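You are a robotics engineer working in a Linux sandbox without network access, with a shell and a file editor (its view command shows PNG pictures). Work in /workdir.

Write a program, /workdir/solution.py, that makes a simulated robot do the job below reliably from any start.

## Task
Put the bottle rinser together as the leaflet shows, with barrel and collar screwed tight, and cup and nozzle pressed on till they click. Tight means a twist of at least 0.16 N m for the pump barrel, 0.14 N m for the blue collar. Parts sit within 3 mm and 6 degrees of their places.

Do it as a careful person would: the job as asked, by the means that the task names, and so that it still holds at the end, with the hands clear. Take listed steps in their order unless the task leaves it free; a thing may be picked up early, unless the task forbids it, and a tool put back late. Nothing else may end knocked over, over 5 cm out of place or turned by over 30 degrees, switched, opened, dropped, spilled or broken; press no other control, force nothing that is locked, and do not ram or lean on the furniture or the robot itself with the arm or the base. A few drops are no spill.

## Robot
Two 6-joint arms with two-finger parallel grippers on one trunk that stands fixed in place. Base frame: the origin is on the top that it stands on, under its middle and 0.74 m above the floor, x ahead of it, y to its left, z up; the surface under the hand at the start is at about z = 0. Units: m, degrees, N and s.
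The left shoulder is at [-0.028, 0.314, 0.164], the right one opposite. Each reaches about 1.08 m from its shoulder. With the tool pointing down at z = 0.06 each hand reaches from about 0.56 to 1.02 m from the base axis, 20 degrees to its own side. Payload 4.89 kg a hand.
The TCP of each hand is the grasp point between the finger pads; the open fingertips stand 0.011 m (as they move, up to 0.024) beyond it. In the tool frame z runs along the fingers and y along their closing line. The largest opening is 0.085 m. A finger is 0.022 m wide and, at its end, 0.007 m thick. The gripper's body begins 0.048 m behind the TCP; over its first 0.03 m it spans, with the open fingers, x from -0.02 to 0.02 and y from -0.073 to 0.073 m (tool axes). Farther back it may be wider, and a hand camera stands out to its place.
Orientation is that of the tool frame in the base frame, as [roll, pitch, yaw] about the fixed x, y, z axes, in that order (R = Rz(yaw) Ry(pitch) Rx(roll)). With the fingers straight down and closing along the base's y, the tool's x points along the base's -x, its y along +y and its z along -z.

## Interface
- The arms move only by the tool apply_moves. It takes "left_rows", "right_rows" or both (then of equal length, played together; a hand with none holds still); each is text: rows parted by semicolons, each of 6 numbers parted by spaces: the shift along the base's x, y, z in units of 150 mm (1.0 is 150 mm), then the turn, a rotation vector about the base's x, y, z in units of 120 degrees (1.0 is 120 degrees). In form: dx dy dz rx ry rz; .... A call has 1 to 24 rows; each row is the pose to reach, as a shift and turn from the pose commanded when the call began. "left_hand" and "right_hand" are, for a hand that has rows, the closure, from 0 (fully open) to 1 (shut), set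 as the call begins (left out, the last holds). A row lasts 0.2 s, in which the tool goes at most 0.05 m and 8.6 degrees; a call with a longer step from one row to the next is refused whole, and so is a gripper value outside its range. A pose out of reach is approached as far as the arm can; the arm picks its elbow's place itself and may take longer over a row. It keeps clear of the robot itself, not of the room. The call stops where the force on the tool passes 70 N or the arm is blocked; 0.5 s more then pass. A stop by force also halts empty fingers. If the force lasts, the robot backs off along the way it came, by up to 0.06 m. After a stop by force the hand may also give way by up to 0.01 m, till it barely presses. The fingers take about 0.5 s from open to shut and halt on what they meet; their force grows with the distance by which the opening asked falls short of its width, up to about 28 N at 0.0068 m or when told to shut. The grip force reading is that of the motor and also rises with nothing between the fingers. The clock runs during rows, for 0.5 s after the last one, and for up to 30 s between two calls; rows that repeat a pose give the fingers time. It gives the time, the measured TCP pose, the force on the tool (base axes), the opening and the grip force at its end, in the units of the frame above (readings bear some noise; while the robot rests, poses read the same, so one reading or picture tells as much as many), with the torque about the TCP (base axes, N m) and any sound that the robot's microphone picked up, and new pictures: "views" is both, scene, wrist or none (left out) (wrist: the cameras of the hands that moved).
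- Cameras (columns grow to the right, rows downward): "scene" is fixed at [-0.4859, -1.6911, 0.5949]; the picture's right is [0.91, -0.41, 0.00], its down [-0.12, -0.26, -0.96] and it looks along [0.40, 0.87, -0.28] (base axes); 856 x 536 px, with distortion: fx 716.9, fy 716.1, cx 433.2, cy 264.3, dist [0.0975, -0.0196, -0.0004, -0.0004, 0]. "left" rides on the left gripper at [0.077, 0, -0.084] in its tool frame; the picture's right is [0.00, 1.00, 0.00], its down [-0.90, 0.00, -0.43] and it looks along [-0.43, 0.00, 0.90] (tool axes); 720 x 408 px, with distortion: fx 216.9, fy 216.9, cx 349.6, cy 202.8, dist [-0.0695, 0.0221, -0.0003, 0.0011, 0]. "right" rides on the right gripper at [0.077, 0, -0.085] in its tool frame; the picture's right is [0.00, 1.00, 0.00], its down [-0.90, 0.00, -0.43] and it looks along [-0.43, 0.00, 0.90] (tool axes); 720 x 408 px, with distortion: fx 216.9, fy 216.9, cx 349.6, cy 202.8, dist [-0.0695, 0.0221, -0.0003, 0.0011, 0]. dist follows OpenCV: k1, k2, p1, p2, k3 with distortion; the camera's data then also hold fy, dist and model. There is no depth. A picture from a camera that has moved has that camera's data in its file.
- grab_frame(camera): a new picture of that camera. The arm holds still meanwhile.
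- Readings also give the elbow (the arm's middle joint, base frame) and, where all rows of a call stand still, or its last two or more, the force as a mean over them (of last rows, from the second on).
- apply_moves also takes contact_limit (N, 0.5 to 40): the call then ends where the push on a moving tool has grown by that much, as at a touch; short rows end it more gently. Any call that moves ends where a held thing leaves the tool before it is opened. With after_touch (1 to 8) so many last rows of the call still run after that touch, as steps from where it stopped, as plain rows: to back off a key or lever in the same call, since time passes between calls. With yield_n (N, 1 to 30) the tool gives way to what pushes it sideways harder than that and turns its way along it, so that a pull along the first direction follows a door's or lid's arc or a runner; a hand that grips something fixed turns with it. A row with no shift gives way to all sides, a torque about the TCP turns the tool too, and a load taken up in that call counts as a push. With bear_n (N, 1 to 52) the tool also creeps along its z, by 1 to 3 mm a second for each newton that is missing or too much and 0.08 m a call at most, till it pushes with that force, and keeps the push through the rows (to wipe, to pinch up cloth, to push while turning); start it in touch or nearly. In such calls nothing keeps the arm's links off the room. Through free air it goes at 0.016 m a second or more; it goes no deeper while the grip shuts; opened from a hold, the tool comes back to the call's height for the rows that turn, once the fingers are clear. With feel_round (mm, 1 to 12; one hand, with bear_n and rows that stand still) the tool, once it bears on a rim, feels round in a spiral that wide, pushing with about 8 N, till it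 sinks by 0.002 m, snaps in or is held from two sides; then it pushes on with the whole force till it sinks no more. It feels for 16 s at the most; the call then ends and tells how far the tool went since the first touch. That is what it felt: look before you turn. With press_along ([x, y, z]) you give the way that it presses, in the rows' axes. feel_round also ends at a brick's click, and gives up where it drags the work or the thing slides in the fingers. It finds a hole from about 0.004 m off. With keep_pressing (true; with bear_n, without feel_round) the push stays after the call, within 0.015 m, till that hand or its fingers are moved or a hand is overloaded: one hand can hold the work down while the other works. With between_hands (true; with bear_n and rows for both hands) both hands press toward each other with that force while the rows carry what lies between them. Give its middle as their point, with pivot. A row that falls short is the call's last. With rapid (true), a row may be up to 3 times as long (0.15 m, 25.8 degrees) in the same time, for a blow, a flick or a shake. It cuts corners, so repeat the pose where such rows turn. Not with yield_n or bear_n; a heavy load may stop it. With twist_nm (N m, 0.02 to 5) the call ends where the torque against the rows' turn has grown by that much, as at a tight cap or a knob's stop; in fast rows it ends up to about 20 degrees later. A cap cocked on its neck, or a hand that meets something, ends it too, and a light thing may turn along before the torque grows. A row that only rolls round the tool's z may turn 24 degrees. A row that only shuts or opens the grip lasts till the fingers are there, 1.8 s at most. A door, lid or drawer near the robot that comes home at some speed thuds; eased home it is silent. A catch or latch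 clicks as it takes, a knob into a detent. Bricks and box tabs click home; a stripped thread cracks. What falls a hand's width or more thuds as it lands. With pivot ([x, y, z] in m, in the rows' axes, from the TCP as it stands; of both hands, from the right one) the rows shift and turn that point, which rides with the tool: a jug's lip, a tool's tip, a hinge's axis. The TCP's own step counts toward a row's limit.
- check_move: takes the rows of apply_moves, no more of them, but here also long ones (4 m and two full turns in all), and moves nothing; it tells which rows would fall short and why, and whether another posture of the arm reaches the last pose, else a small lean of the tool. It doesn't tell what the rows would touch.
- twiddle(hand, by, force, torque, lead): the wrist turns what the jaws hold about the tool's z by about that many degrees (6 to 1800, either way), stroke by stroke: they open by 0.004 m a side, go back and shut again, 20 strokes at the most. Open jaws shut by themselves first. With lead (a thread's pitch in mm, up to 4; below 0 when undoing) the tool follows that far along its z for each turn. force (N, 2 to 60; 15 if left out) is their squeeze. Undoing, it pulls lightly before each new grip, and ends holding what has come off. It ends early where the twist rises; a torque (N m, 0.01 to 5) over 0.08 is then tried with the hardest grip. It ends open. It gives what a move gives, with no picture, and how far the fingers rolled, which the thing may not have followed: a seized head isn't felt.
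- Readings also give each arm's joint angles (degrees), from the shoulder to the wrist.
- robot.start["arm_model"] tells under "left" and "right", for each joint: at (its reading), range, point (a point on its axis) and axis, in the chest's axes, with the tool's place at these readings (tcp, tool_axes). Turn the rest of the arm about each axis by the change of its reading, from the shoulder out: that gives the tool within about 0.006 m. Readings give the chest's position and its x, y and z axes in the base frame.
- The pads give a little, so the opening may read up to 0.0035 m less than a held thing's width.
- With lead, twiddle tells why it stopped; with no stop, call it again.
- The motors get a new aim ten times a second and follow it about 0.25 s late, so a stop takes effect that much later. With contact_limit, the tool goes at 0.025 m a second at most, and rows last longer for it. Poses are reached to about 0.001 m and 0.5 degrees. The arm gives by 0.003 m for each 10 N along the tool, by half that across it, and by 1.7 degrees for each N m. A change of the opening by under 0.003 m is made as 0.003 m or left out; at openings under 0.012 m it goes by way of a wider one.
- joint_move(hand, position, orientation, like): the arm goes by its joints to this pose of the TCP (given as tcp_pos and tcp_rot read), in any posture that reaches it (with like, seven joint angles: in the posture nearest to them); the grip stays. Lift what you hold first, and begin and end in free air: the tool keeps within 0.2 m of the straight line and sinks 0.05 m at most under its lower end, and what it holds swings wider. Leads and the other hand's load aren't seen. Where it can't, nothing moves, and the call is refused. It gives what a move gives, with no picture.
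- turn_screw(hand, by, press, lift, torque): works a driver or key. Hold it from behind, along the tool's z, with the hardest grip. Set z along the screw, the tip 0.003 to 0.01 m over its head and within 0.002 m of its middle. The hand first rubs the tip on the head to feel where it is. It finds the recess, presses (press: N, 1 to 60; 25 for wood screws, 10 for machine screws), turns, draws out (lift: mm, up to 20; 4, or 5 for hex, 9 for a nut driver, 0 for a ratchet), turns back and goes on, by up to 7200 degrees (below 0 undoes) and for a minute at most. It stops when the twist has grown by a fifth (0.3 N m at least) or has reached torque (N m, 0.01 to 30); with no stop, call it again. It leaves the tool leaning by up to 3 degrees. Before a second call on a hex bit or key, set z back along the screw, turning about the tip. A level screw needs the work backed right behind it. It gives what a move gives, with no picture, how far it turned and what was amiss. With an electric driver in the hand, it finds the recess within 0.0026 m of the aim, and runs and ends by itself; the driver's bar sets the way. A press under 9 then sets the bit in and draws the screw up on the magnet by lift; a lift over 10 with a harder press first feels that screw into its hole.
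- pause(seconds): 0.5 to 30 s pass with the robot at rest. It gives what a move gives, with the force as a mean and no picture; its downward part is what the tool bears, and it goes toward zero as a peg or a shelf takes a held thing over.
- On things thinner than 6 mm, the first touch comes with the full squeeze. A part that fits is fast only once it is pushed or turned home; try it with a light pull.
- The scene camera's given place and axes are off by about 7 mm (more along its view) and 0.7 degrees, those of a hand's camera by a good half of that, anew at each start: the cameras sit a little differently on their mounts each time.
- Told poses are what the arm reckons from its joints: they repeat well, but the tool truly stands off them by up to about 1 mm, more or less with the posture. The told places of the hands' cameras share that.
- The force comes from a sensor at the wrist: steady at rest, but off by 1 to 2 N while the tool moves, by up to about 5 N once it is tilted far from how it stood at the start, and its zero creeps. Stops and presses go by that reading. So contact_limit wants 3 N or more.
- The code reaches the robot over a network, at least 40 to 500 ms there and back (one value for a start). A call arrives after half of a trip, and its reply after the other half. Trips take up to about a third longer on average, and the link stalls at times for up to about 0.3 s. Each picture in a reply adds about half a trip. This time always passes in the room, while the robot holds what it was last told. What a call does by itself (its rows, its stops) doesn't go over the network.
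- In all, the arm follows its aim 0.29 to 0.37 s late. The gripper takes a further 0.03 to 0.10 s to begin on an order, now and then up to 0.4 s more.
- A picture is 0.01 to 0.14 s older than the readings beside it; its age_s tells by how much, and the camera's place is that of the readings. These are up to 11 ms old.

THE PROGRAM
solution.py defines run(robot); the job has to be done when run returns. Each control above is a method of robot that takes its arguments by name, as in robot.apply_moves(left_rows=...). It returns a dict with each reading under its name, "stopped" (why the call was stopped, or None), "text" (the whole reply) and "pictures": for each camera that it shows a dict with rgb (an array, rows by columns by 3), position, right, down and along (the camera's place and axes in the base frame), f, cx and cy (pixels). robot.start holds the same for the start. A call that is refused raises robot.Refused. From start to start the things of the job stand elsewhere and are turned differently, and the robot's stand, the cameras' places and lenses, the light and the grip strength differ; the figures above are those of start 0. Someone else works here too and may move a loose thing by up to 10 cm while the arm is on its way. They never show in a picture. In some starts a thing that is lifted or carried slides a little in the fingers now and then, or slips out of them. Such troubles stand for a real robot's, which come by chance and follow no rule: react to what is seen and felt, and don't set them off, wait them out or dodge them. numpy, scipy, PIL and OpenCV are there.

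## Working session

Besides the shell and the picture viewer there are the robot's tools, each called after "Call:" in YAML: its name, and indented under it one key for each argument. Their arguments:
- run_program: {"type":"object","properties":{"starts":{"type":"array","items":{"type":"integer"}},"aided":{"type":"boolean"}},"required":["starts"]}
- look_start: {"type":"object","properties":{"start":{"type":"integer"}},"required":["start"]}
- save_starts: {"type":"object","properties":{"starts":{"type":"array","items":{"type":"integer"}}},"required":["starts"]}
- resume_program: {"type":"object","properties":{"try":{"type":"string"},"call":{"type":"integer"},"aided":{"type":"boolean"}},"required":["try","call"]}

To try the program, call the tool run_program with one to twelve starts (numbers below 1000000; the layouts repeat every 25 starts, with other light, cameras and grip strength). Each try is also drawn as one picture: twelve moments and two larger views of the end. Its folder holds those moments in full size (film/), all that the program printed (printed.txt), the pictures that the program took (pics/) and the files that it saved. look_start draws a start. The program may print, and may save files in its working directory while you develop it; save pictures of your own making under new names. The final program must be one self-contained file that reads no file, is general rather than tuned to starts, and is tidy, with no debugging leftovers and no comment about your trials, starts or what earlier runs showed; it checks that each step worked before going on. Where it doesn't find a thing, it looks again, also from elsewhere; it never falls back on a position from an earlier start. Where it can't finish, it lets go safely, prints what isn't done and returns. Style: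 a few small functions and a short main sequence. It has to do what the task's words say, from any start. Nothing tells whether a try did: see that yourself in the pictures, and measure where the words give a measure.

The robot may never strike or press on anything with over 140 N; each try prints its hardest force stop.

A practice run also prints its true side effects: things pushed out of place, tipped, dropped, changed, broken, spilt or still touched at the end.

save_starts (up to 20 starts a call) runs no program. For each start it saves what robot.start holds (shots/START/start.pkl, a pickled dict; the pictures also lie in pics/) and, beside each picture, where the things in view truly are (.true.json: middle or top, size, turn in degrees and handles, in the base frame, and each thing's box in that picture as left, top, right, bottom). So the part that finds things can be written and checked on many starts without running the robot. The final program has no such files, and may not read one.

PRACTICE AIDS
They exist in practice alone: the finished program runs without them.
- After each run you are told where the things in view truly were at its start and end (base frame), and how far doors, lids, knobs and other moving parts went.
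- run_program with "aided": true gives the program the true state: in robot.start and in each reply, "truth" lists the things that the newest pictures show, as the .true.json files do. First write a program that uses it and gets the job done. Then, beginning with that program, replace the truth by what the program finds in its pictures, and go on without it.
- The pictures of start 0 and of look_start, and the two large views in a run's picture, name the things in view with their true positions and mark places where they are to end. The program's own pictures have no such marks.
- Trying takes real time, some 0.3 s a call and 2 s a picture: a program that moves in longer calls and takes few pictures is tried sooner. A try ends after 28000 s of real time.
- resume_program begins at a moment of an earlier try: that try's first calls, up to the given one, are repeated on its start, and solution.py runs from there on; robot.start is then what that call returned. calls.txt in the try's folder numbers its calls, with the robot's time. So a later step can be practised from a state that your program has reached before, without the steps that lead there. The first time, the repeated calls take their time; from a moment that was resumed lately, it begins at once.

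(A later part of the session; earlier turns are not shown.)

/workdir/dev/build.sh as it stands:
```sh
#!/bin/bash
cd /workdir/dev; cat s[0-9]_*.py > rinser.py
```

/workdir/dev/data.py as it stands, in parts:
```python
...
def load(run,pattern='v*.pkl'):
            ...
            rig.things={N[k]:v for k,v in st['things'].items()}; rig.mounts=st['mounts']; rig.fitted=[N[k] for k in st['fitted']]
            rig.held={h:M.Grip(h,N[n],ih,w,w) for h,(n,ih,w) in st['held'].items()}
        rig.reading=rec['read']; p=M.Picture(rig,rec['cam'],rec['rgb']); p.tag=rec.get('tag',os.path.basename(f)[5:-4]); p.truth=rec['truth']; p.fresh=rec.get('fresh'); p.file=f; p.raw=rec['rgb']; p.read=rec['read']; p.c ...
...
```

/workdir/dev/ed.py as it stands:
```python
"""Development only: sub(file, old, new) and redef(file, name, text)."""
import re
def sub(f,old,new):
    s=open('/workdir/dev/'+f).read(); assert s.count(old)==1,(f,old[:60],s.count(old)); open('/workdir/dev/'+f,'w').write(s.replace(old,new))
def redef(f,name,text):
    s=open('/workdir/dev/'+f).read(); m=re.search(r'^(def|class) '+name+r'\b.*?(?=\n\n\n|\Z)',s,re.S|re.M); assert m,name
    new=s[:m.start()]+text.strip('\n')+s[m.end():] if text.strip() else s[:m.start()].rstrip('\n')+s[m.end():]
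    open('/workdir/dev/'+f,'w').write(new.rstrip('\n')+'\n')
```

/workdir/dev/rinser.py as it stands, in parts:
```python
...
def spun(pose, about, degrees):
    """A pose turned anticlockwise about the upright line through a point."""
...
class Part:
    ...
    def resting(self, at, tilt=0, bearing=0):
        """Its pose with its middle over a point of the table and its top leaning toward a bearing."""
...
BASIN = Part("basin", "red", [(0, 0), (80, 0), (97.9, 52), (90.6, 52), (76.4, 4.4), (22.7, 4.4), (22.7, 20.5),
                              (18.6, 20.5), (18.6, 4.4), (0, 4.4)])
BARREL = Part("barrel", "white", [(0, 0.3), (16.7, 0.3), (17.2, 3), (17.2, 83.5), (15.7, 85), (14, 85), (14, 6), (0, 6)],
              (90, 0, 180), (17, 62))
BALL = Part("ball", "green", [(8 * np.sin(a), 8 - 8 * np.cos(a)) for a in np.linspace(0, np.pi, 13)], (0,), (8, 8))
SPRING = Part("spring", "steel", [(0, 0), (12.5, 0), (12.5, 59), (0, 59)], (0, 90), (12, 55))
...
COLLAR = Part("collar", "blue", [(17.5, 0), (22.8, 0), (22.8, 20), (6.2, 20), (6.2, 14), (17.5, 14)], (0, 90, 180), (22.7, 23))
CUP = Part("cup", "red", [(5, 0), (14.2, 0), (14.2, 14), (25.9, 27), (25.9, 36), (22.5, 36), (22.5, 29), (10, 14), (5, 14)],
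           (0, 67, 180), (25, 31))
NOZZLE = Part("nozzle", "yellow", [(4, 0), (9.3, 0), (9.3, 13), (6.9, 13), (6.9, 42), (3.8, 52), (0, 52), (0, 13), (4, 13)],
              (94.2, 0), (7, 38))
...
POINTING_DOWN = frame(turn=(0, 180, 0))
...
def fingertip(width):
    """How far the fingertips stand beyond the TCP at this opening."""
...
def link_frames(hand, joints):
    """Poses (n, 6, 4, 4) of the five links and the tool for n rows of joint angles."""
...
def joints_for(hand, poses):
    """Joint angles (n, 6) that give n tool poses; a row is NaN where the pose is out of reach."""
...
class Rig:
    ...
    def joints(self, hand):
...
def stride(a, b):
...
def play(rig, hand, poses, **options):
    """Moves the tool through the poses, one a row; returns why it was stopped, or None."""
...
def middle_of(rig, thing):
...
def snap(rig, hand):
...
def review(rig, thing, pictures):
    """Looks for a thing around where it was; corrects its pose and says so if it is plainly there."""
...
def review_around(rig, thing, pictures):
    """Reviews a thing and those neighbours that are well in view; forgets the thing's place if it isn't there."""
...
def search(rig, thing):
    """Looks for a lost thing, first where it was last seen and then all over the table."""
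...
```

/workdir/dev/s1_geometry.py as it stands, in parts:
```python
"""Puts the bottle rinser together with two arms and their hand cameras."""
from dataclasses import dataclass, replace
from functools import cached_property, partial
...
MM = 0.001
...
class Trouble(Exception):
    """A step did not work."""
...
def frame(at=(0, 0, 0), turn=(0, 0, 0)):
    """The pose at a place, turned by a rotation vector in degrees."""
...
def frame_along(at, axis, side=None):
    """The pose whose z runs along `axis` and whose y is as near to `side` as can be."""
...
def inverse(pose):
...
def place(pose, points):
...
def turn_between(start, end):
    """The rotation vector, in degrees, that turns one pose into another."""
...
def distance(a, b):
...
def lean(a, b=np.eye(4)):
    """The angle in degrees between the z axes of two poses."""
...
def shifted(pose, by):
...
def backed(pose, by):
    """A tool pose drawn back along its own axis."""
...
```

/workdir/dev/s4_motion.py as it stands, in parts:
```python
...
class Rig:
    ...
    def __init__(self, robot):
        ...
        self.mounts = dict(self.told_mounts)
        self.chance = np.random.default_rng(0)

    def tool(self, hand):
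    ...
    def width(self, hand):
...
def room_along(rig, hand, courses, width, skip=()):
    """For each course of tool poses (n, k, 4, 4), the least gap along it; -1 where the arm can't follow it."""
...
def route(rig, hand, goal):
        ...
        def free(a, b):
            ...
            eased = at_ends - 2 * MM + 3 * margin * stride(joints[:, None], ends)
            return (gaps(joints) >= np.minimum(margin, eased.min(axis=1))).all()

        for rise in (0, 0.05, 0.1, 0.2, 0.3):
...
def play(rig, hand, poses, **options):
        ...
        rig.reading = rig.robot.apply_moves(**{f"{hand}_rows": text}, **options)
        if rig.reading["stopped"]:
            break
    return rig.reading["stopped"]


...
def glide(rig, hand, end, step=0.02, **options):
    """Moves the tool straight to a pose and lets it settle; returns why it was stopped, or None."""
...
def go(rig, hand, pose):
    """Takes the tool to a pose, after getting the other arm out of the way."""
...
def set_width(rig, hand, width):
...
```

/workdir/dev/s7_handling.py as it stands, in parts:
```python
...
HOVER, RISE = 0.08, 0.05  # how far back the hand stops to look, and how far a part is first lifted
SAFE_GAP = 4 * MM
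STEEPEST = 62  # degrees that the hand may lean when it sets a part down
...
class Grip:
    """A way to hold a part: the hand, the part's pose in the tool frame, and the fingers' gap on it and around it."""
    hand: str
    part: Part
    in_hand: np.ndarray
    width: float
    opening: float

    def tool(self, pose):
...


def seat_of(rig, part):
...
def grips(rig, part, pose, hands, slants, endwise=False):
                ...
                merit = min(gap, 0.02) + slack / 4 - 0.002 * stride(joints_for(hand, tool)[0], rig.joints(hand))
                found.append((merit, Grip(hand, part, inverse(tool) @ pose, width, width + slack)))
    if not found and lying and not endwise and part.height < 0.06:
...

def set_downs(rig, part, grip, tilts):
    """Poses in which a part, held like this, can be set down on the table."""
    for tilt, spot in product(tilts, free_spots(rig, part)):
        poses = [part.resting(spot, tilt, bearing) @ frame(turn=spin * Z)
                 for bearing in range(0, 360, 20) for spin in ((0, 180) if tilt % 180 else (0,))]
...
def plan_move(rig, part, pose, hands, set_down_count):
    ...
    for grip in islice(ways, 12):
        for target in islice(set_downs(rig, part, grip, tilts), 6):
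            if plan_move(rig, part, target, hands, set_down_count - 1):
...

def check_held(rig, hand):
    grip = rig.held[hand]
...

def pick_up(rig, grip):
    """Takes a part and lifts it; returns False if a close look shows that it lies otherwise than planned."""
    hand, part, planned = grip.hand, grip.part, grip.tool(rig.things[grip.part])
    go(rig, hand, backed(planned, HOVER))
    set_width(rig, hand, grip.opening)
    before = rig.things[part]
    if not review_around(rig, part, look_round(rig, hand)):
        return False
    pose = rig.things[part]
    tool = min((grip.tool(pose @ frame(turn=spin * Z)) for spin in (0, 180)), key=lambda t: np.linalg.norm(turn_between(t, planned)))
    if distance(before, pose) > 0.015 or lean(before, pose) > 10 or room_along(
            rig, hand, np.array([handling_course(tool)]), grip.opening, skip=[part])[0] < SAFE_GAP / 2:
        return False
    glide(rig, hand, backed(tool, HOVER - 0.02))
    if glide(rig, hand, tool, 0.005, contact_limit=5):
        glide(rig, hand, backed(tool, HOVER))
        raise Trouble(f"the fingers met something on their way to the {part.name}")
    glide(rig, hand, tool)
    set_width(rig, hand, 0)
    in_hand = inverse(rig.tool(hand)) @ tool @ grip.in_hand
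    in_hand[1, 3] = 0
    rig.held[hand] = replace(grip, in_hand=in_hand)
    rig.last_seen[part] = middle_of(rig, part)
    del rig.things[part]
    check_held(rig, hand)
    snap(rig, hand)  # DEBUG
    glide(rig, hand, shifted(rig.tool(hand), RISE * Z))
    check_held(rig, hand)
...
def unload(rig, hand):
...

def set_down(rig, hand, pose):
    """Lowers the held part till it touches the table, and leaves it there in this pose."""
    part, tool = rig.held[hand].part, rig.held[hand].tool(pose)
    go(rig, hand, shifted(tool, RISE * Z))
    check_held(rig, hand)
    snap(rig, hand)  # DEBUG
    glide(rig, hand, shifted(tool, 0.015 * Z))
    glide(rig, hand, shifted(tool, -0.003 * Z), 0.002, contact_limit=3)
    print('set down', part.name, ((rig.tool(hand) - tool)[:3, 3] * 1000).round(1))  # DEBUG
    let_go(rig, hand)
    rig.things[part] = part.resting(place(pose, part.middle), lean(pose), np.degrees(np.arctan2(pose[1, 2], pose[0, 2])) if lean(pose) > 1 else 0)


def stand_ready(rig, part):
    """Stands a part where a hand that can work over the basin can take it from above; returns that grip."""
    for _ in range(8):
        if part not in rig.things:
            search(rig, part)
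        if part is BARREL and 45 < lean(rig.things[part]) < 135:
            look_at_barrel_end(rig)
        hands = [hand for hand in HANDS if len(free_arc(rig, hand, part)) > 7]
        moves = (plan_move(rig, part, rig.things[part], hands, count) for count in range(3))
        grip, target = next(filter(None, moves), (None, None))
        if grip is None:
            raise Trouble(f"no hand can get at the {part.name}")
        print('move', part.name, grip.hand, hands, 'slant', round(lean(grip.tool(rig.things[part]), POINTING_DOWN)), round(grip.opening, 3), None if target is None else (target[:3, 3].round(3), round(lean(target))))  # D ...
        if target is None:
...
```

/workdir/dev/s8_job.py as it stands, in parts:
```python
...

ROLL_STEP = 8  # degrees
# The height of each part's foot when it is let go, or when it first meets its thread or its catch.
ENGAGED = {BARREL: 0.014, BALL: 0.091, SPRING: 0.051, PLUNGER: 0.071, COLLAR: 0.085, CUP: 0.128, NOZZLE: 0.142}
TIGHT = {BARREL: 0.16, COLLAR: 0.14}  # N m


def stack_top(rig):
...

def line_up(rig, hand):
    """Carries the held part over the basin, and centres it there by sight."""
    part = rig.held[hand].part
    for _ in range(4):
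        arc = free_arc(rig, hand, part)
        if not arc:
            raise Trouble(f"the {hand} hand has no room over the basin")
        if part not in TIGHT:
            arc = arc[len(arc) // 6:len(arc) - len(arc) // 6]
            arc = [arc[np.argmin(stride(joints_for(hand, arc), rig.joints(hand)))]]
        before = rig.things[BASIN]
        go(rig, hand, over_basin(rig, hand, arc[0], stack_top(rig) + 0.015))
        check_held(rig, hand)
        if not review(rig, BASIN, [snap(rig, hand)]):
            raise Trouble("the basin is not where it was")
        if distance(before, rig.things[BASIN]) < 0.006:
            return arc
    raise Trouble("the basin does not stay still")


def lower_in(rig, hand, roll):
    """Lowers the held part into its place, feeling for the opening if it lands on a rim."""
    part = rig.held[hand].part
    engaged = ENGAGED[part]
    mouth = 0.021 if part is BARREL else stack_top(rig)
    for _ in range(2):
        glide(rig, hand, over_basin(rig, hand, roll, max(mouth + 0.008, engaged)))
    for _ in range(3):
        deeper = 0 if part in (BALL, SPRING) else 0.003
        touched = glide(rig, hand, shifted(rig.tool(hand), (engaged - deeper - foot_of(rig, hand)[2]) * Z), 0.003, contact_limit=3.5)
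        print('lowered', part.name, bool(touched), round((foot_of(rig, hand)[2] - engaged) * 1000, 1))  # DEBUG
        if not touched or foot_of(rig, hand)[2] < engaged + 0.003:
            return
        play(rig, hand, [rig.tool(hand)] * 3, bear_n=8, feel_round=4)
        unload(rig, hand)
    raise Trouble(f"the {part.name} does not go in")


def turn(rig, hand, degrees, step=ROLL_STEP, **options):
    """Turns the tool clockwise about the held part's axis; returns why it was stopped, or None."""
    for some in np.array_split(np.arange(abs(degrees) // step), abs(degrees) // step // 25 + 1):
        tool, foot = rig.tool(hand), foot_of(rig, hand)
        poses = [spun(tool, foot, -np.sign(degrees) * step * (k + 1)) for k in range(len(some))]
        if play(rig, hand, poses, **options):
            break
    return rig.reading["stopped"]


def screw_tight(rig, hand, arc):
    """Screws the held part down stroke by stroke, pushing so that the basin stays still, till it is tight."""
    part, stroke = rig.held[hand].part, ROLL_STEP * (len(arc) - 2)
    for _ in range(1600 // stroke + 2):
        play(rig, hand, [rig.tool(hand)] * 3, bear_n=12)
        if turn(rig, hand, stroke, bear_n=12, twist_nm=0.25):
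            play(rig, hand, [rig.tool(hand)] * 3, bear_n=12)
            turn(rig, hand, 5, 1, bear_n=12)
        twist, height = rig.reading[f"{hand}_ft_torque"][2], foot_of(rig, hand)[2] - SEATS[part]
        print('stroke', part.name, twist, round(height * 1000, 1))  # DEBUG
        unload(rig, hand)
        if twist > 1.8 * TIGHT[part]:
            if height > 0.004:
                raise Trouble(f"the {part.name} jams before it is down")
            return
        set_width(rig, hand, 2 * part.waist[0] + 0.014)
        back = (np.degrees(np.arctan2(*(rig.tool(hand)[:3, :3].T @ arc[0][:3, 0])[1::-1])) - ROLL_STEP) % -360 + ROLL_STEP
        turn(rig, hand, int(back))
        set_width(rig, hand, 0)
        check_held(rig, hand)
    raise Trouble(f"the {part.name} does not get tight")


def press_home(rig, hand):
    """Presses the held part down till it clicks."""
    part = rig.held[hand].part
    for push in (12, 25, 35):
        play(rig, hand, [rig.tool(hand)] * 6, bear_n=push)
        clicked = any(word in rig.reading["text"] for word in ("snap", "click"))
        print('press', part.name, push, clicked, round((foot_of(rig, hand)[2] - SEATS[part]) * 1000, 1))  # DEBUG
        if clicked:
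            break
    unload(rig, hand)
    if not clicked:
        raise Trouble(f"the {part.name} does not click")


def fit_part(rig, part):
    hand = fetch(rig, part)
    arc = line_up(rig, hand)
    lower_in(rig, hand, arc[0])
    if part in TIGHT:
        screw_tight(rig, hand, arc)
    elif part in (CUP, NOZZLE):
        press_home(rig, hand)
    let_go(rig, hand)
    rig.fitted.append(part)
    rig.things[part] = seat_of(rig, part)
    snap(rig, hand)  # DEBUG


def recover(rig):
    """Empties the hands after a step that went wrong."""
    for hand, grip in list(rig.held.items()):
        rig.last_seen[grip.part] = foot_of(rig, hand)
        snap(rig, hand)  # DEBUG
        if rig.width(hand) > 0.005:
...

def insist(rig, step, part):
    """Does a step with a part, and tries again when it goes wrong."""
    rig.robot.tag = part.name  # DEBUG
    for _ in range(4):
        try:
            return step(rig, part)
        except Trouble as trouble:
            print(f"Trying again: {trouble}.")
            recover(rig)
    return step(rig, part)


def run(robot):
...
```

```bash
cd /workdir/dev; export OMP_NUM_THREADS=1; python - <<'EOF'
from ed import *
sub('s4_motion.py','''        if rig.reading["stopped"]:
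            break
    return rig.reading["stopped"]
''','''        rig.clicked |= bool(re.search(r"heard:.*(snap|click)", rig.reading["text"]))
        if hand in rig.held and rig.width(hand) < 3 * MM:
            raise Trouble(f"the {rig.held[hand].part.name} is not in the fingers")
        if rig.reading["stopped"]:
            break
    return rig.reading["stopped"]
''')
sub('s4_motion.py','        self.chance = np.random.default_rng(0)\n','        self.chance, self.clicked = np.random.default_rng(0), False\n')
sub('s1_geometry.py','from dataclasses','import re\nfrom dataclasses')
redef('s7_handling.py','check_held','''
def check_grip(rig, picture):
    """Raises Trouble, after noting the new pose, if a picture shows that the held part has slid in the fingers."""
    grip, fits = rig.held[picture.hand], []
    pads, down = (fingertip(grip.width) - 0.012) * Z, -picture.tool[2, :3] * (1, 0, 1)
    for turn, drop in [(0, 0), *product((-24, -12, 0, 12, 24), (0.002, 0.007))][:1 if grip.part is BALL else None]:
        def slid(values):
            return frame(pads + drop * down + (values[0], 0, values[1]), (turn + values[2]) * Y) @ shifted(grip.in_hand, -pads)

        values, matched = fit(grip.part, [picture], lambda v, _: inverse(rig.mounts[grip.hand]) @ slid(v), (0.002, 0.002, 4))
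        fits.append((matched + 0.15 * (not fits), slid(values)))
    in_hand = max(fits, key=lambda pair: pair[0])[1]
    print('grip', grip.part.name, np.round([f[0] for f in fits], 2), turn_between(grip.in_hand, in_hand)[1].round(1), ((in_hand - grip.in_hand)[:3, 3] * 1000).round(1))  # DEBUG
    if distance(in_hand, grip.in_hand) > 4.5 * MM or lean(in_hand, grip.in_hand) > 4 and grip.part is not BALL:
        rig.held[grip.hand] = replace(grip, in_hand=in_hand)
        raise Trouble(f"the {grip.part.name} has slid in the fingers")
''')
redef('s7_handling.py','pick_up','''
def pick_up(rig, grip):
    """Takes a part and lifts it; returns False if a close look shows that it lies otherwise than planned."""
    hand, part, planned = grip.hand, grip.part, rig.things[grip.part]
    go(rig, hand, backed(grip.tool(planned), HOVER))
    set_width(rig, hand, grip.opening)
    if not review_around(rig, part, look_round(rig, hand)):
        return False
    pose = frame_along(rig.things[part][:3, 3], rig.things[part][:3, 2], planned[:3, 1])
    tool = grip.tool(pose)
    gap = room_along(rig, hand, np.array([handling_course(tool)]), grip.opening, skip=[part])[0]
    if distance(planned, pose) > 0.015 or lean(planned, pose) > 10 or gap < SAFE_GAP / 2:
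        return False
    glide(rig, hand, backed(tool, HOVER - 0.02))
    if not glide(rig, hand, tool, 0.005, contact_limit=5):
        glide(rig, hand, tool)
        set_width(rig, hand, 0)
    if abs(rig.width(hand) - grip.width) > 4 * MM:
        set_width(rig, hand, grip.opening)
        glide(rig, hand, backed(tool, HOVER))
        raise Trouble(f"the fingers did not close on the {part.name}")
    in_hand = inverse(rig.tool(hand)) @ pose
    rig.held[hand] = replace(grip, in_hand=frame_along(in_hand[:3, 3] - (in_hand - grip.in_hand)[1, 3] * Y, in_hand[:3, 2]))
    del rig.things[part]
    glide(rig, hand, shifted(rig.tool(hand), RISE * Z))
    return True
''')
sub('s7_handling.py','Grip(hand, part, inverse(tool) @ pose, width, width + slack)','Grip(hand, part, inverse(tool) @ pose, width, width + slack)')
redef('s7_handling.py','set_down','''
def set_down(rig, hand, pose):
    """Lowers the held part till it touches the table, and leaves it there in this pose."""
    grip = rig.held[hand]
    go(rig, hand, shifted(grip.tool(pose), RISE * Z))
    check_grip(rig, snap(rig, hand))
    glide(rig, hand, shifted(grip.tool(pose), 0.015 * Z))
    glide(rig, hand, shifted(grip.tool(pose), -0.004 * Z), 0.002, contact_limit=3)
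    print('set down', grip.part.name, ((rig.tool(hand) - grip.tool(pose))[:3, 3] * 1000).round(1))  # DEBUG
    let_go(rig, hand)
    rig.things[grip.part] = pose


def empty_hands(rig):
    """Sets down what a hand still holds after a step that went wrong."""
    for hand, grip in list(rig.held.items()):
        rig.last_seen[grip.part] = place(rig.tool(hand) @ grip.in_hand, grip.part.middle)
        if rig.width(hand) < 3 * MM:
            del rig.held[hand]
            snap(rig, hand)  # DEBUG
            continue
        target = next(set_downs(rig, grip, sorted(grip.part.tilts)), None)
        if target is None:
            raise Trouble(f"there is no place to put the {grip.part.name} down")
        set_down(rig, hand, target)
''')
redef('s7_handling.py','set_downs','''
def set_downs(rig, grip, tilts):
    """Yields poses in which a part, held like this, can be set down on the table."""
    level = turn_between(grip.in_hand, frame_along(Z, grip.in_hand[:3, 2])) @ grip.in_hand[:3, 2]
    for tilt, spot in product(tilts, free_spots(rig, grip.part)):
        poses = [grip.part.resting(spot, tilt, bearing) @ frame(turn=(spin - level) * Z)
                 for bearing in range(0, 360, 20) for spin in ((0, 180) if tilt % 180 else (0,))]
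        poses = [pose for pose in poses if lean(grip.tool(pose), POINTING_DOWN) < STEEPEST]
        if poses:
            courses = np.array([handling_course(grip.tool(pose)) for pose in poses])
            gaps = room_along(rig, grip.hand, courses, grip.opening, skip=[grip.part])
            yield from (poses[k] for k in np.argsort(-gaps)[:6 if tilt % 180 else 1] if gaps[k] > 2 * SAFE_GAP)
''')
sub('s7_handling.py','set_downs(rig, part, grip, tilts), 6)','set_downs(rig, grip, tilts), 6)')
EOF
grep -n "def frame_along" -A10 s1_geometry.py
```

```text
36:def frame_along(at, axis, side=None):
37-    """The pose whose z runs along `axis` and whose y is as near to `side` as can be."""
38-    z = unit(axis)
39-    if side is None:
40-        side = Y if abs(z[1]) < 0.9 else X
41-    x = unit(np.cross(side, z))
42-    pose = frame(at)
43-    pose[:3, :3] = np.column_stack([x, np.cross(z, x), z])
44-    return pose
45-
46-
```

```bash
cd /workdir/dev; export OMP_NUM_THREADS=1; python - <<'EOF'
from ed import *
sub('s7_handling.py','''    level = turn_between(grip.in_hand, frame_along(Z, grip.in_hand[:3, 2])) @ grip.in_hand[:3, 2]
''','')
sub('s7_handling.py','(spin - level) * Z','spin * Z')
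sub('s7_handling.py','''    """A way to hold a part: the hand, the part's pose in the tool frame, and the fingers' gap on it and around it."""
    hand: str
    part: Part
    in_hand: np.ndarray
    width: float
    opening: float
''','''    """A way to hold a part."""
    hand: str
    part: Part
    taken_from: np.ndarray  # the part's pose on the table
    in_hand: np.ndarray  # its pose in the tool frame
    width: float  # the fingers' gap on it
    opening: float  # and on their way to it
''')
sub('s7_handling.py','''                found.append((merit, Grip(hand, part, inverse(tool) @ pose, width, width + slack)))''',
'''                squared = pose if lying else frame_along(pose[:3, 3], pose[:3, 2], tool[:3, 1])
                found.append((merit, Grip(hand, part, squared, inverse(tool) @ squared, width, width + slack)))''')
sub('s7_handling.py','grip.hand, grip.part, rig.things[grip.part]','grip.hand, grip.part, grip.taken_from')
sub('s7_handling.py','''    in_hand = inverse(rig.tool(hand)) @ pose
    rig.held[hand] = replace(grip, in_hand=frame_along(in_hand[:3, 3] - (in_hand - grip.in_hand)[1, 3] * Y, in_hand[:3, 2]))
''','''    in_hand = inverse(rig.tool(hand)) @ pose
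    in_hand[1, 3] = grip.in_hand[1, 3]
    rig.held[hand] = replace(grip, in_hand=in_hand)
''')
sub('s7_handling.py',"lean(grip.tool(rig.things[part]), POINTING_DOWN)","lean(grip.tool(grip.taken_from), POINTING_DOWN)")
sub('data.py','M.Grip(h,N[n],ih,w,w)','M.Grip(h,N[n],ih,ih,w,w)')

redef('s8_job.py','line_up','''
def line_up(rig, hand):
    """Carries the held part over the basin and centres it there by sight; returns the rolls that it can take."""
    part = rig.held[hand].part
    for _ in range(4):
        arc, before = free_arc(rig, hand, part), rig.things[BASIN]
        if not arc:
            raise Trouble(f"the {hand} hand has no room over the basin")
        if part not in TIGHT:
            arc = arc[len(arc) // 6:len(arc) - len(arc) // 6]
            arc = [arc[np.argmin(stride(joints_for(hand, arc), rig.joints(hand)))]]
        go(rig, hand, over_basin(rig, hand, arc[0], stack_top(rig) + 0.015))
        picture = snap(rig, hand)
        if not review(rig, BASIN, [picture]):
            raise Trouble("the basin is not where it was")
        if distance(before, rig.things[BASIN]) < 0.006:
            check_grip(rig, picture)
            return arc
    raise Trouble("the basin does not stay still")
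''')
redef('s8_job.py','lower_in','''
def lower_in(rig, hand, roll):
    """Lowers the held part into its place, feeling for the opening if it lands on a rim."""
    part, mouth = rig.held[hand].part, stack_top(rig) if rig.fitted else BOSS_TOP
    engaged, above = ENGAGED[part], over_basin(rig, hand, roll, stack_top(rig) + 0.015)
    for _ in range(2):
        glide(rig, hand, over_basin(rig, hand, roll, max(mouth + 0.008, engaged)))
    lowest = over_basin(rig, hand, roll, engaged - (0 if part in (BALL, SPRING) else 0.004))
    for feeling in ({}, {"feel_round": 4}, {"feel_round": 6}, None):
        touched = glide(rig, hand, shifted(rig.tool(hand), (lowest - rig.tool(hand))[2, 3] * Z), 0.003, contact_limit=3.5)
        print('lowered', part.name, bool(touched), round((foot_of(rig, hand)[2] - engaged) * 1000, 1))  # DEBUG
        if not touched or foot_of(rig, hand)[2] < engaged + 0.003:
            return
        if feeling is not None:
            play(rig, hand, [rig.tool(hand)] * 5, bear_n=8, **feeling)
            unload(rig, hand)
    glide(rig, hand, shifted(rig.tool(hand), (above - rig.tool(hand))[2, 3] * Z), 0.01)
    raise Trouble(f"the {part.name} does not go in")
''')
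sub('s8_job.py','ROLL_STEP = 8  # degrees\n','ROLL_STEP = 8  # degrees\nBOSS_TOP = 0.0205\n')
redef('s8_job.py','screw_tight','''
def screw_tight(rig, hand, arc):
    """Screws the held part down stroke by stroke, pushing so that the basin stays still, till it is tight."""
    grip, stroke, height = rig.held[hand], ROLL_STEP * (len(arc) - 2), ENGAGED[rig.held[hand].part]
    for _ in range(1600 // stroke + 2):
        play(rig, hand, [rig.tool(hand)] * 3, bear_n=PUSH)
        start, twist = rig.tool(hand), 0
        if turn(rig, hand, stroke, bear_n=PUSH, twist_nm=0.25):
            twist = tighten(rig, hand)
        height += (rig.tool(hand) - start)[2, 3]
        print('stroke', grip.part.name, twist, round((height - SEATS[grip.part]) * 1000, 1), round((foot_of(rig, hand)[2] - SEATS[grip.part]) * 1000, 1))  # DEBUG
        unload(rig, hand)
        if twist > 2 * TIGHT[grip.part]:
            if height > SEATS[grip.part] + 0.004:
                raise Trouble(f"the {grip.part.name} jams before it is down")
            return
        set_width(rig, hand, grip.width + 0.012)
        rolls = arc[:np.argmin([np.linalg.norm(turn_between(roll, rig.tool(hand))) for roll in arc[1:]]) + 2]
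        axis = np.append(foot_of(rig, hand)[:2] - rig.things[BASIN][:2, 3], 0)
        play(rig, hand, [shifted(over_basin(rig, hand, roll, height), axis) for roll in [*rolls[::-1], arc[0]]])
        set_width(rig, hand, 0)
    raise Trouble(f"the {grip.part.name} does not get tight")
''')
redef('s8_job.py','press_home','''
def press_home(rig, hand):
    """Presses the held part down till it clicks."""
    part = rig.held[hand].part
    for push in (12, 24, 34):
        if not rig.clicked:
            play(rig, hand, [rig.tool(hand)] * 6, bear_n=push)
            print('press', part.name, push, rig.clicked, round((foot_of(rig, hand)[2] - SEATS[part]) * 1000, 1))  # DEBUG
    unload(rig, hand)
    if not rig.clicked:
        raise Trouble(f"the {part.name} does not click")
''')
redef('s8_job.py','turn','''
def turn(rig, hand, degrees, step=ROLL_STEP, **options):
    """Turns the tool clockwise about the held part's axis; returns why it was stopped, or None."""
    for some in np.array_split(np.arange(degrees // step), degrees // step // 25 + 1):
        tool, foot = rig.tool(hand), foot_of(rig, hand)
        if play(rig, hand, [spun(tool, foot, -step * (k + 1)) for k in range(len(some))], **options):
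            break
    return rig.reading["stopped"]


def tighten(rig, hand):
    """Turns on by a little at a time till the twist is twice what is asked; returns the twist."""
    play(rig, hand, [rig.tool(hand)] * 3, bear_n=PUSH)
    for _ in range(8):
        turn(rig, hand, 2, 1, bear_n=PUSH)
        twist = rig.reading[f"{hand}_ft_torque"][2]
        if twist > 2 * TIGHT[rig.held[hand].part]:
            break
    return twist
''')
sub('s8_job.py','TIGHT = {BARREL: 0.16, COLLAR: 0.14}  # N m\n','TIGHT = {BARREL: 0.16, COLLAR: 0.14}  # N m\nPUSH = 12  # N, while screwing\n')
redef('s8_job.py','fit_part','''
def fit_part(rig, part):
    hand = fetch(rig, part)
    arc = line_up(rig, hand)
    rig.clicked = False
    lower_in(rig, hand, arc[0])
    if part in TIGHT:
        screw_tight(rig, hand, arc)
    elif part in (CUP, NOZZLE):
        press_home(rig, hand)
    let_go(rig, hand)
    rig.fitted.append(part)
    rig.things[part] = seat_of(rig, part)
    snap(rig, hand)  # DEBUG
    if part in (BALL, SPRING):  # DEBUG
        tool = rig.tool(hand)  # DEBUG
        try: go(rig, hand, shifted(tool, rig.things[BASIN][:3, 3] + 0.24 * Z - place(tool, rig.mounts[hand][:3, 3]))); snap(rig, hand)  # DEBUG
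        except NoWay: pass  # DEBUG
''')
redef('s8_job.py','recover','')
redef('s8_job.py','insist','''
def insist(rig, step, part):
    """Does a step with a part, and tries again when it goes wrong."""
    rig.robot.tag = part.name  # DEBUG
    for _ in range(7):
        try:
            empty_hands(rig)
            return step(rig, part)
        except Trouble as trouble:
            print(f"Trying again: {trouble}.")
    raise Trouble(f"the {part.name} could not be fitted")
''')
EOF
./build.sh; (timeout 550 python world.py q $(seq 0 2 24) > /tmp/a.txt &  timeout 550 python world.py q $(seq 26 2 49) > /tmp/b.txt; wait); cat /tmp/a.txt /tmp/b.txt | cut -c1-170 | uniq -c | grep -B1 -E "Trying|Stopp|File|Error|fake|cpu [0-9][0-9]+" | grep -v '^--'; wc -l /tmp/a.txt /tmp/b.txt
```

```text
      1 0 sim 792.6 calls 356 pics 67 cpu 21 moves 19
      1 40 sim 727.6 calls 330 pics 64 cpu 7 moves 18
      1 42 sim 705.6 calls 326 pics 62 cpu 10 moves 18
      1 44 sim 650.8 calls 294 pics 57 cpu 6 moves 16
      1 46 sim 705.3 calls 317 pics 60 cpu 18 moves 17
      1 48 sim 742.9 calls 325 pics 61 cpu 9 moves 17
      7    fake: row out of reach
  13 /tmp/a.txt
  19 /tmp/b.txt
  32 total
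```

```bash
cd /workdir/dev; export OMP_NUM_THREADS=1; python - <<'EOF'
from ed import *
sub('s4_motion.py','''            return (gaps(joints) >= np.minimum(margin, eased.min(axis=1))).all()
''','''            reachable = np.isfinite(joints_for(hand, link_frames(hand, joints[1:])[:, -1])).all()
            return reachable and (gaps(joints) >= np.minimum(margin, eased.min(axis=1))).all()
''')
EOF
./build.sh; (timeout 550 python world.py q 23 0 1 3 5 7 > /tmp/a.txt &  timeout 550 python world.py q 48 25 9 11 17 19 > /tmp/b.txt; wait); cat /tmp/a.txt /tmp/b.txt | cut -c1-170 | uniq -c
cat > /tmp/t10.py <<'EOF'
import sys; sys.path.insert(0,'/workdir/dev')
from data import *
import time
INV={v:k for k,v in NAMES.items()}
rig,pics=load('014_start60'); ps=[p for p in pics if os.path.basename(p.file)[:4] in('v028','v029')]
t=time.time(); review_around(ps[0].rig,BARREL,ps[:1]); review_around(ps[0].rig,BARREL,ps); print(time.time()-t)
ps=[p for p in pics if os.path.basename(p.file)[:4] in('v027',)]; review_around(ps[0].rig,BARREL,ps)
rig,pics=load('014_start55')
for p in pics:
    if p.rig.held and p.tool[2,3]>.13 and np.linalg.norm(p.tool[:2,3]-p.rig.things[BASIN][:2,3])<.02:
        review(p.rig,BASIN,[p]); print('   err',((middle_of(p.rig,BASIN)-p.fresh['rinser basin']['centre'])*1000).round(1)); check_grip(p.rig,p)
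EOF
python /tmp/t10.py
```

```text
      1 23 sim 698.8 calls 318 pics 61 cpu 9 moves 17
      1 0 sim 792.6 calls 356 pics 67 cpu 20 moves 19
      1 1 sim 684.3 calls 315 pics 61 cpu 6 moves 17
      1 3 sim 694.8 calls 312 pics 60 cpu 6 moves 17
      1 5 sim 643.1 calls 295 pics 57 cpu 4 moves 16
      1 7 sim 740.6 calls 336 pics 64 cpu 6 moves 18
      1 48 sim 740.7 calls 325 pics 61 cpu 9 moves 17
      1 25 sim 740.2 calls 334 pics 63 cpu 19 moves 18
      1 9 sim 714.6 calls 330 pics 64 cpu 8 moves 18
      1 11 sim 691.1 calls 317 pics 60 cpu 5 moves 17
      1 17 sim 780.9 calls 351 pics 66 cpu 13 moves 19
      1 19 sim 649.8 calls 294 pics 57 cpu 5 moves 16
review ball 0 0.76 [-0.2 -0.5 -0. ] 0
review dish 0 0.15 [0.1 1.7 0. ] 0
review dish 0.13 0.14 [0.2 1.7 0. ] 0
review barrel 0 0.73 [-1.6 -0.3  0. ] 90
review ball 0 0.75 [0.1 0.3 0. ] 0
review dish 0 0.17 [0.1 2.  0. ] 0
review dish 0.13 0.17 [ 0.2  2.  -0. ] 0
review barrel 0 0.84 [0.7 0.2 0. ] 90
1.0970892906188965
review ball 0 0.76 [-0.3  0.4  0. ] 0
review dish 0 0.2 [2.3 2.  0. ] 0
review dish 0.13 0.2 [2.3 2.  0. ] 0
review barrel 0 0.59 [-0.9 -0.3  0. ] 90
face 0.7 0.49
review basin 0 0.74 [ 1.  -0.1 -0. ] 0
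   err [-0.2 -0.2  0. ]
grip barrel [0.81 0.26 0.27 0.53 0.42 0.66 0.46 0.37 0.41 0.33 0.33] -0.4 [-0.4  0.  -0.7]
review basin 0 0.77 [ 1.  -0.1  0. ] 0
   err [-0.1 -0.4  0. ]
grip ball [0.64] -1.8 [-1.2  0.   1.1]
review basin 0 0.72 [-0.1  0.2  0. ] 0
   err [-0.2 -0.2  0. ]
grip spring [0.7  0.54 0.48 0.42 0.3  0.56 0.56 0.44 0.52 0.31 0.4 ] 0.5 [-0.3  0.   0.4]
review basin 0 0.75 [ 0.2 -0.3 -0. ] 0
   err [ 0.  -0.5  0. ]
grip plunger [0.79 0.27 0.3  0.4  0.49 0.62 0.46 0.53 0.41 0.37 0.5 ] -0.2 [-0.4  0.  -0.3]
review basin 0 0.57 [-0.4  0.1  0. ] 0
   err [-0.3 -0.3  0. ]
grip collar [0.9  0.32 0.29 0.64 0.43 0.76 0.37 0.36 0.27 0.29 0.28] 1.3 [-0.   0.  -0.1]
review basin 0 0.65 [ 1.5 -1.4  0. ] 0
   err [0.1 0.3 0. ]
grip cup [0.81 0.36 0.28 0.38 0.34 0.66 0.29 0.33 0.38 0.23 0.3 ] 0.3 [ 0.7  0.  -0.3]
review basin 0 0.64 [-0.1 -0.   0. ] 0
   err [-0.   0.3  0. ]
grip nozzle [0.83 0.38 0.48 0.43 0.41 0.71 0.46 0.62 0.35 0.45 0.37] 0.2 [-0.1  0.  -0.1]
```

Call:
run_program:
  starts: [50,52,53,56,57,58,59,61,63,65,66,67]
  aided: true

```text
start 50: the program ran to its end; ended at 384 s after 158 calls; force stops 0; side effects: none; picture: runs/015_start50/film.png
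truly, at the start (base frame, m): rinser basin middle [0.049, -0.182, 0.026], turned -106.0 degrees; pump spring middle [0.275, -0.22, 0.03], turned -16.0 degrees; pump plunger middle [0.096, 0.022, 0.041], turned 71.0 degrees; pump barrel middle [0.173, 0.241, 0.017], turned 110.0 degrees; blue collar middle [0.26, -0.553, 0.01], turned -150.0 degrees; neck cup middle [0.221, -0.348, 0.018], turned 131.0 degrees; spray nozzle middle [-0.054, -0.462, 0.008], turned 70.0 degrees; leaflet middle [0.432, -0.289, 0.133], turned -93.0 degrees
truly, at the end (base frame, m): rinser basin middle [0.049, -0.182, 0.026], turned -106.0 degrees; pump spring middle [0.275, -0.22, 0.03], turned -16.0 degrees; pump plunger middle [0.096, 0.022, 0.041], turned 71.0 degrees; pump barrel middle [0.173, 0.241, 0.017], turned 110.0 degrees; blue collar middle [0.26, -0.553, 0.01], turned -150.0 degrees; neck cup middle [0.221, -0.348, 0.018], turned 131.0 degrees; spray nozzle middle [-0.054, -0.462, 0.008], turned 70.0 degrees

start 52: the program ran to its end; ended at 312 s after 126 calls; force stops 0; side effects: none; picture: runs/015_start52/film.png
truly, at the start (base frame, m): rinser basin middle [0.196, -0.024, 0.026], turned -87.0 degrees; valve ball middle [0.252, 0.214, 0.008], turned 27.0 degrees; pump spring middle [0.423, 0.318, 0.03], turned 69.0 degrees; pump plunger middle [0.238, 0.145, 0.041], turned 115.0 degrees; pump barrel middle [0.14, 0.147, 0.017], turned 3.0 degrees; blue collar middle [0.346, -0.164, 0.01], turned 8.0 degrees; neck cup middle [0.266, -0.176, 0.018], turned 56.0 degrees; spray nozzle middle [0.37, 0.034, 0.008], turned -52.0 degrees; leaflet middle [0.538, -0.194, 0.133], turned -94.0 degrees
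truly, at the end (base frame, m): rinser basin middle [0.196, -0.024, 0.026], turned -87.0 degrees; valve ball middle [0.252, 0.214, 0.008], turned 27.0 degrees; pump spring middle [0.423, 0.318, 0.03], turned 69.0 degrees; pump plunger middle [0.238, 0.145, 0.041], turned 115.0 degrees; pump barrel middle [0.14, 0.147, 0.017], turned 3.0 degrees; blue collar middle [0.346, -0.164, 0.01], turned 8.0 degrees; neck cup middle [0.266, -0.176, 0.018], turned 56.0 degrees; spray nozzle middle [0.365, 0.121, 0.026], turned 92.0 degrees; little dish middle [0.21, 0.32, 0.004], turned -90.0 degrees

start 53: the program ran to its end; ended at 317 s after 122 calls; force stops 0; side effects: none; picture: runs/015_start53/film.png
truly, at the start (base frame, m): rinser basin middle [0.243, -0.167, 0.026], turned -88.0 degrees; valve ball middle [0.14, 0.007, 0.008], turned 10.0 degrees; pump spring middle [0.209, 0.275, 0.03], turned -14.0 degrees; pump plunger middle [0.44, -0.067, 0.041], turned 48.0 degrees; pump barrel middle [0.281, 0.056, 0.017], turned -86.0 degrees; blue collar middle [0.24, -0.471, 0.01], turned 67.0 degrees; neck cup middle [0.354, -0.423, 0.018], turned 75.0 degrees; spray nozzle middle [0.245, -0.381, 0.008], turned 124.0 degrees; leaflet middle [0.549, -0.341, 0.133], turned -93.0 degrees; little dish middle [0.21, 0.12, 0.004], turned -90.0 degrees
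truly, at the end (base frame, m): rinser basin middle [0.243, -0.167, 0.026], turned -88.0 degrees; valve ball middle [0.14, 0.007, 0.008], turned 10.0 degrees; pump spring middle [0.209, 0.275, 0.03], turned -14.0 degrees; pump plunger middle [0.44, -0.067, 0.041], turned 48.0 degrees; pump barrel middle [0.281, 0.056, 0.017], turned -86.0 degrees; blue collar middle [0.4, 0.155, 0.01], turned 91.0 degrees; neck cup middle [0.354, -0.423, 0.018], turned 75.0 degrees; spray nozzle middle [0.471, 0.051, 0.026], turned 85.0 degrees; little dish middle [0.21, 0.12, 0.004], turned -90.0 degrees

start 56: the program ran to its end; ended at 348 s after 119 calls; force stops 0; side effects: none; picture: runs/015_start56/film.png
truly, at the start (base frame, m): rinser basin middle [0.574, 0.033, 0.026], turned 75.0 degrees; valve ball middle [0.428, 0.028, 0.008], turned 33.0 degrees; pump spring middle [0.188, 0.251, 0.03], turned 159.0 degrees; pump plunger middle [0.34, 0.311, 0.041], turned 117.0 degrees; pump barrel middle [0.142, 0.155, 0.017], turned 51.0 degrees; blue collar middle [0.128, -0.167, 0.01], turned 63.0 degrees; neck cup middle [0.377, -0.205, 0.018], turned -138.0 degrees; spray nozzle middle [0.271, -0.381, 0.008], turned -155.0 degrees; leaflet middle [0.595, -0.358, 0.133], turned -86.0 degrees; little dish middle [0.31, 0.22, 0.004], turned -90.0 degrees
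truly, at the end (base frame, m):

start 57: the program ran to its end; ended at 1183 s after 536 calls; force stops 0; side effects: none; picture: runs/015_start57/film.png
truly, at the start (base frame, m): rinser basin middle [0.328, 0.14, 0.026], turned 176.0 degrees; valve ball middle [0.377, 0.294, 0.008], turned 128.0 degrees; pump spring middle [0.504, 0.28, 0.03], turned -85.0 degrees; pump plunger middle [0.219, 0.501, 0.041], turned -2.0 degrees; pump barrel middle [0.436, 0.432, 0.017], turned -46.0 degrees; blue collar middle [0.45, -0.063, 0.01], turned 82.0 degrees; neck cup middle [0.396, -0.247, 0.018], turned 158.0 degrees; spray nozzle middle [0.184, -0.12, 0.008], turned -84.0 degrees; leaflet middle [0.652, -0.079, 0.133], turned -92.0 degrees; little dish middle [0.31, 0.42, 0.004], turned -90.0 degrees
truly, at the end (base frame, m): rinser basin middle [0.329, 0.136, 0.026], turned -179.0 degrees; pump barrel middle [0.329, 0.136, 0.048], turned 116.0 degrees; blue collar middle [0.329, 0.136, 0.086], turned -133.0 degrees; neck cup middle [0.329, 0.136, 0.144], turned -166.0 degrees; spray nozzle middle [0.329, 0.137, 0.167], turned -9.0 degrees; little dish middle [0.31, 0.42, 0.004], turned -90.0 degrees; leaflet middle [0.652, -0.079, 0.133], turned -92.0 degrees

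start 58: the program ran to its end; ended at 1197 s after 469 calls; force stops 0; side effects: none; picture: runs/015_start58/film.png
truly, at the start (base frame, m): rinser basin middle [0.385, -0.115, 0.026], turned -93.0 degrees; valve ball middle [0.374, 0.027, 0.008], turned -94.0 degrees; pump spring middle [0.279, 0.051, 0.03], turned -156.0 degrees; pump plunger middle [0.249, -0.08, 0.041], turned 7.0 degrees; pump barrel middle [0.269, -0.298, 0.017], turned 177.0 degrees; blue collar middle [0.384, -0.368, 0.01], turned 142.0 degrees; neck cup middle [0.31, -0.544, 0.018], turned -125.0 degrees; spray nozzle middle [0.392, -0.293, 0.008], turned 21.0 degrees; leaflet middle [0.593, -0.453, 0.133], turned -92.0 degrees; little dish middle [0.31, 0.12, 0.004], turned -90.0 degrees
truly, at the end (base frame, m): rinser basin middle [0.4, 0.154, 0.029], turned 22.0 degrees; valve ball middle [0.374, 0.027, 0.008], turned -94.0 degrees; pump spring middle [0.279, 0.051, 0.03], turned -156.0 degrees; pump plunger middle [0.249, -0.08, 0.041], turned 7.0 degrees; pump barrel middle [0.401, 0.154, 0.06], turned 135.0 degrees; blue collar middle [0.384, -0.368, 0.01], turned 142.0 degrees; neck cup middle [0.31, -0.544, 0.018], turned -125.0 degrees; spray nozzle middle [0.506, 0.051, 0.026], turned -90.0 degrees

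start 59: the program ran to its end; ended at 946 s after 404 calls; force stops 0; side effects: none; picture: runs/015_start59/film.png
truly, at the start (base frame, m): rinser basin middle [0.219, -0.2, 0.026], turned 0.0 degrees; valve ball middle [0.505, -0.043, 0.008], turned -163.0 degrees; pump spring middle [0.344, -0.044, 0.03], turned 66.0 degrees; pump plunger middle [0.311, 0.008, 0.041], turned -130.0 degrees; pump barrel middle [0.455, 0.019, 0.017], turned 101.0 degrees; blue collar middle [0.353, -0.515, 0.01], turned -20.0 degrees; neck cup middle [0.361, -0.402, 0.018], turned -32.0 degrees; spray nozzle middle [0.356, -0.172, 0.008], turned -120.0 degrees; leaflet middle [0.657, -0.231, 0.133], turned -94.0 degrees; little dish middle [0.31, 0.12, 0.004], turned -90.0 degrees
truly, at the end (base frame, m): rinser basin middle [0.223, -0.199, 0.026], turned 0.0 degrees; pump plunger middle [0.224, -0.2, 0.112], turned -145.0 degrees; pump barrel middle [0.223, -0.199, 0.048], turned 136.0 degrees; blue collar middle [0.223, -0.199, 0.086], turned -160.0 degrees; neck cup middle [0.224, -0.2, 0.144], turned 17.0 degrees; spray nozzle middle [0.224, -0.2, 0.167], turned 36.0 degrees; little dish middle [0.31, 0.12, 0.004], turned -90.0 degrees

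start 61: the program ran to its end; ended at 876 s after 341 calls; force stops 0; side effects: none; picture: runs/015_start61/film.png
truly, at the start (base frame, m): rinser basin middle [0.332, -0.159, 0.026], turned 178.0 degrees; valve ball middle [0.136, -0.133, 0.008], turned 138.0 degrees; pump spring middle [0.271, -0.014, 0.03], turned -54.0 degrees; pump plunger middle [0.236, 0.095, 0.041], turned 93.0 degrees; pump barrel middle [0.518, 0.042, 0.017], turned -146.0 degrees; blue collar middle [0.395, -0.312, 0.01], turned 147.0 degrees; neck cup middle [0.384, -0.506, 0.018], turned -101.0 degrees; spray nozzle middle [0.152, -0.335, 0.008], turned -55.0 degrees; leaflet middle [0.631, -0.434, 0.133], turned -100.0 degrees; little dish middle [0.31, 0.12, 0.004], turned -90.0 degrees
truly, at the end (base frame, m): rinser basin middle [0.333, -0.157, 0.026], turned 180.0 degrees; valve ball middle [0.334, -0.157, 0.019], turned 112.0 degrees; pump spring middle [0.333, -0.157, 0.041], turned -87.0 degrees; pump plunger middle [0.333, -0.157, 0.112], turned 61.0 degrees; pump barrel middle [0.333, -0.157, 0.048], turned -122.0 degrees; blue collar middle [0.333, -0.157, 0.086], turned -98.0 degrees; neck cup middle [0.333, -0.157, 0.144], turned -40.0 degrees; spray nozzle middle [0.333, -0.157, 0.166], turned 56.0 degrees; little dish middle [0.31, 0.12, 0.004], turned -90.0 degrees; leaflet middle [0.631, -0.434, 0.133], turned -100.0 degrees

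start 63: the program ran to its end; ended at 807 s after 328 calls; force stops 0; side effects: none; picture: runs/015_start63/film.png
truly, at the start (base frame, m): rinser basin middle [0.301, 0.092, 0.026], turned -163.0 degrees; valve ball middle [0.438, 0.383, 0.008], turned -11.0 degrees; pump spring middle [0.557, 0.273, 0.03], turned 99.0 degrees; pump plunger middle [0.504, 0.223, 0.041], turned 114.0 degrees; pump barrel middle [0.543, 0.344, 0.017], turned 98.0 degrees; blue collar middle [0.366, -0.085, 0.01], turned 45.0 degrees; neck cup middle [0.31, -0.305, 0.018], turned 154.0 degrees; spray nozzle middle [0.278, -0.198, 0.008], turned 176.0 degrees; leaflet middle [0.598, -0.065, 0.133], turned -101.0 degrees; little dish middle [0.31, 0.32, 0.004], turned -90.0 degrees
truly, at the end (base frame, m): rinser basin middle [0.304, 0.092, 0.026], turned -153.0 degrees; pump plunger middle [0.304, 0.091, 0.112], turned 95.0 degrees; pump barrel middle [0.304, 0.092, 0.048], turned 139.0 degrees; blue collar middle [0.304, 0.092, 0.086], turned 137.0 degrees; neck cup middle [0.304, 0.091, 0.144], turned -167.0 degrees; spray nozzle middle [0.304, 0.092, 0.166], turned -137.0 degrees; little dish middle [0.31, 0.32, 0.004], turned -90.0 degrees; leaflet middle [0.598, -0.065, 0.133], turned -101.0 degrees

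start 65: the program ran to its end; ended at 811 s after 351 calls; force stops 0; side effects: none; picture: runs/015_start65/film.png
truly, at the start (base frame, m): rinser basin middle [0.366, -0.174, 0.026], turned -178.0 degrees; valve ball middle [0.41, 0.053, 0.008], turned -41.0 degrees; pump spring middle [0.236, -0.066, 0.03], turned 93.0 degrees; pump plunger middle [0.354, 0.032, 0.041], turned -82.0 degrees; pump barrel middle [0.514, 0.026, 0.017], turned 90.0 degrees; blue collar middle [0.346, -0.326, 0.01], turned -46.0 degrees; neck cup middle [0.479, -0.417, 0.018], turned 29.0 degrees; spray nozzle middle [0.26, -0.377, 0.008], turned -125.0 degrees; leaflet middle [0.648, -0.314, 0.133], turned -96.0 degrees; little dish middle [0.31, 0.12, 0.004], turned -90.0 degrees
truly, at the end (base frame, m): rinser basin middle [0.369, -0.171, 0.026], turned -173.0 degrees; valve ball middle [0.369, -0.171, 0.019], turned -60.0 degrees; pump spring middle [0.369, -0.171, 0.041], turned 72.0 degrees; pump plunger middle [0.369, -0.172, 0.112], turned -96.0 degrees; pump barrel middle [0.369, -0.171, 0.048], turned 142.0 degrees; blue collar middle [0.369, -0.171, 0.086], turned 96.0 degrees; neck cup middle [0.369, -0.172, 0.144], turned 69.0 degrees; spray nozzle middle [0.369, -0.171, 0.167], turned 108.0 degrees; leaflet middle [0.648, -0.314, 0.133], turned -96.0 degrees; little dish middle [0.31, 0.12, 0.004], turned -90.0 degrees

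start 66: the program ran to its end; ended at 787 s after 333 calls; force stops 0; side effects: none; picture: runs/015_start66/film.png
truly, at the start (base frame, m): rinser basin middle [0.39, -0.068, 0.026], turned -2.0 degrees; valve ball middle [0.275, 0.071, 0.008], turned 113.0 degrees; pump spring middle [0.16, -0.015, 0.03], turned -99.0 degrees; pump plunger middle [0.545, 0.07, 0.041], turned -155.0 degrees; pump barrel middle [0.545, 0.248, 0.017], turned 112.0 degrees; blue collar middle [0.316, -0.321, 0.01], turned -60.0 degrees; neck cup middle [0.419, -0.249, 0.018], turned 6.0 degrees; spray nozzle middle [0.236, -0.444, 0.008], turned -11.0 degrees; leaflet middle [0.617, -0.344, 0.133], turned -92.0 degrees; little dish middle [0.31, 0.12, 0.004], turned -90.0 degrees
truly, at the end (base frame, m): rinser basin middle [0.392, -0.07, 0.026], turned 1.0 degrees; pump plunger middle [0.391, -0.07, 0.112], turned -178.0 degrees; pump barrel middle [0.392, -0.07, 0.048], turned -176.0 degrees; blue collar middle [0.392, -0.07, 0.086], turned 49.0 degrees; neck cup middle [0.391, -0.07, 0.144], turned 14.0 degrees; spray nozzle middle [0.392, -0.07, 0.166], turned -12.0 degrees; little dish middle [0.31, 0.12, 0.004], turned -90.0 degrees; leaflet middle [0.617, -0.344, 0.133], turned -92.0 degrees

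start 67: the program ran to its end; ended at 219 s after 89 calls; force stops 0; side effects: none; picture: runs/015_start67/film.png
truly, at the start (base frame, m): rinser basin middle [0.204, 0.011, 0.026], turned 83.0 degrees; valve ball middle [-0.048, 0.079, 0.008], turned -95.0 degrees; pump spring middle [0.235, -0.14, 0.03], turned 121.0 degrees; pump plunger middle [0.112, 0.157, 0.041], turned -28.0 degrees; pump barrel middle [0.247, 0.197, 0.017], turned 114.0 degrees; blue collar middle [0.134, -0.148, 0.01], turned -178.0 degrees; neck cup middle [0.229, -0.282, 0.018], turned 172.0 degrees; spray nozzle middle [0.094, -0.28, 0.008], turned -68.0 degrees; leaflet middle [0.423, -0.274, 0.133], turned -90.0 degrees
truly, at the end (base frame, m): rinser basin middle [0.204, 0.011, 0.026], turned 83.0 degrees; valve ball middle [-0.048, 0.079, 0.008], turned -95.0 degrees; pump spring middle [0.235, -0.14, 0.03], turned 121.0 degrees; pump plunger middle [0.112, 0.157, 0.041], turned -28.0 degrees; pump barrel middle [0.247, 0.197, 0.017], turned 114.0 degrees; blue collar middle [0.134, -0.148, 0.01], turned -178.0 degrees; neck cup middle [0.229, -0.282, 0.018], turned 172.0 degrees; spray nozzle middle [0.4, 0.084, 0.009], turned 4.0 degrees
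```

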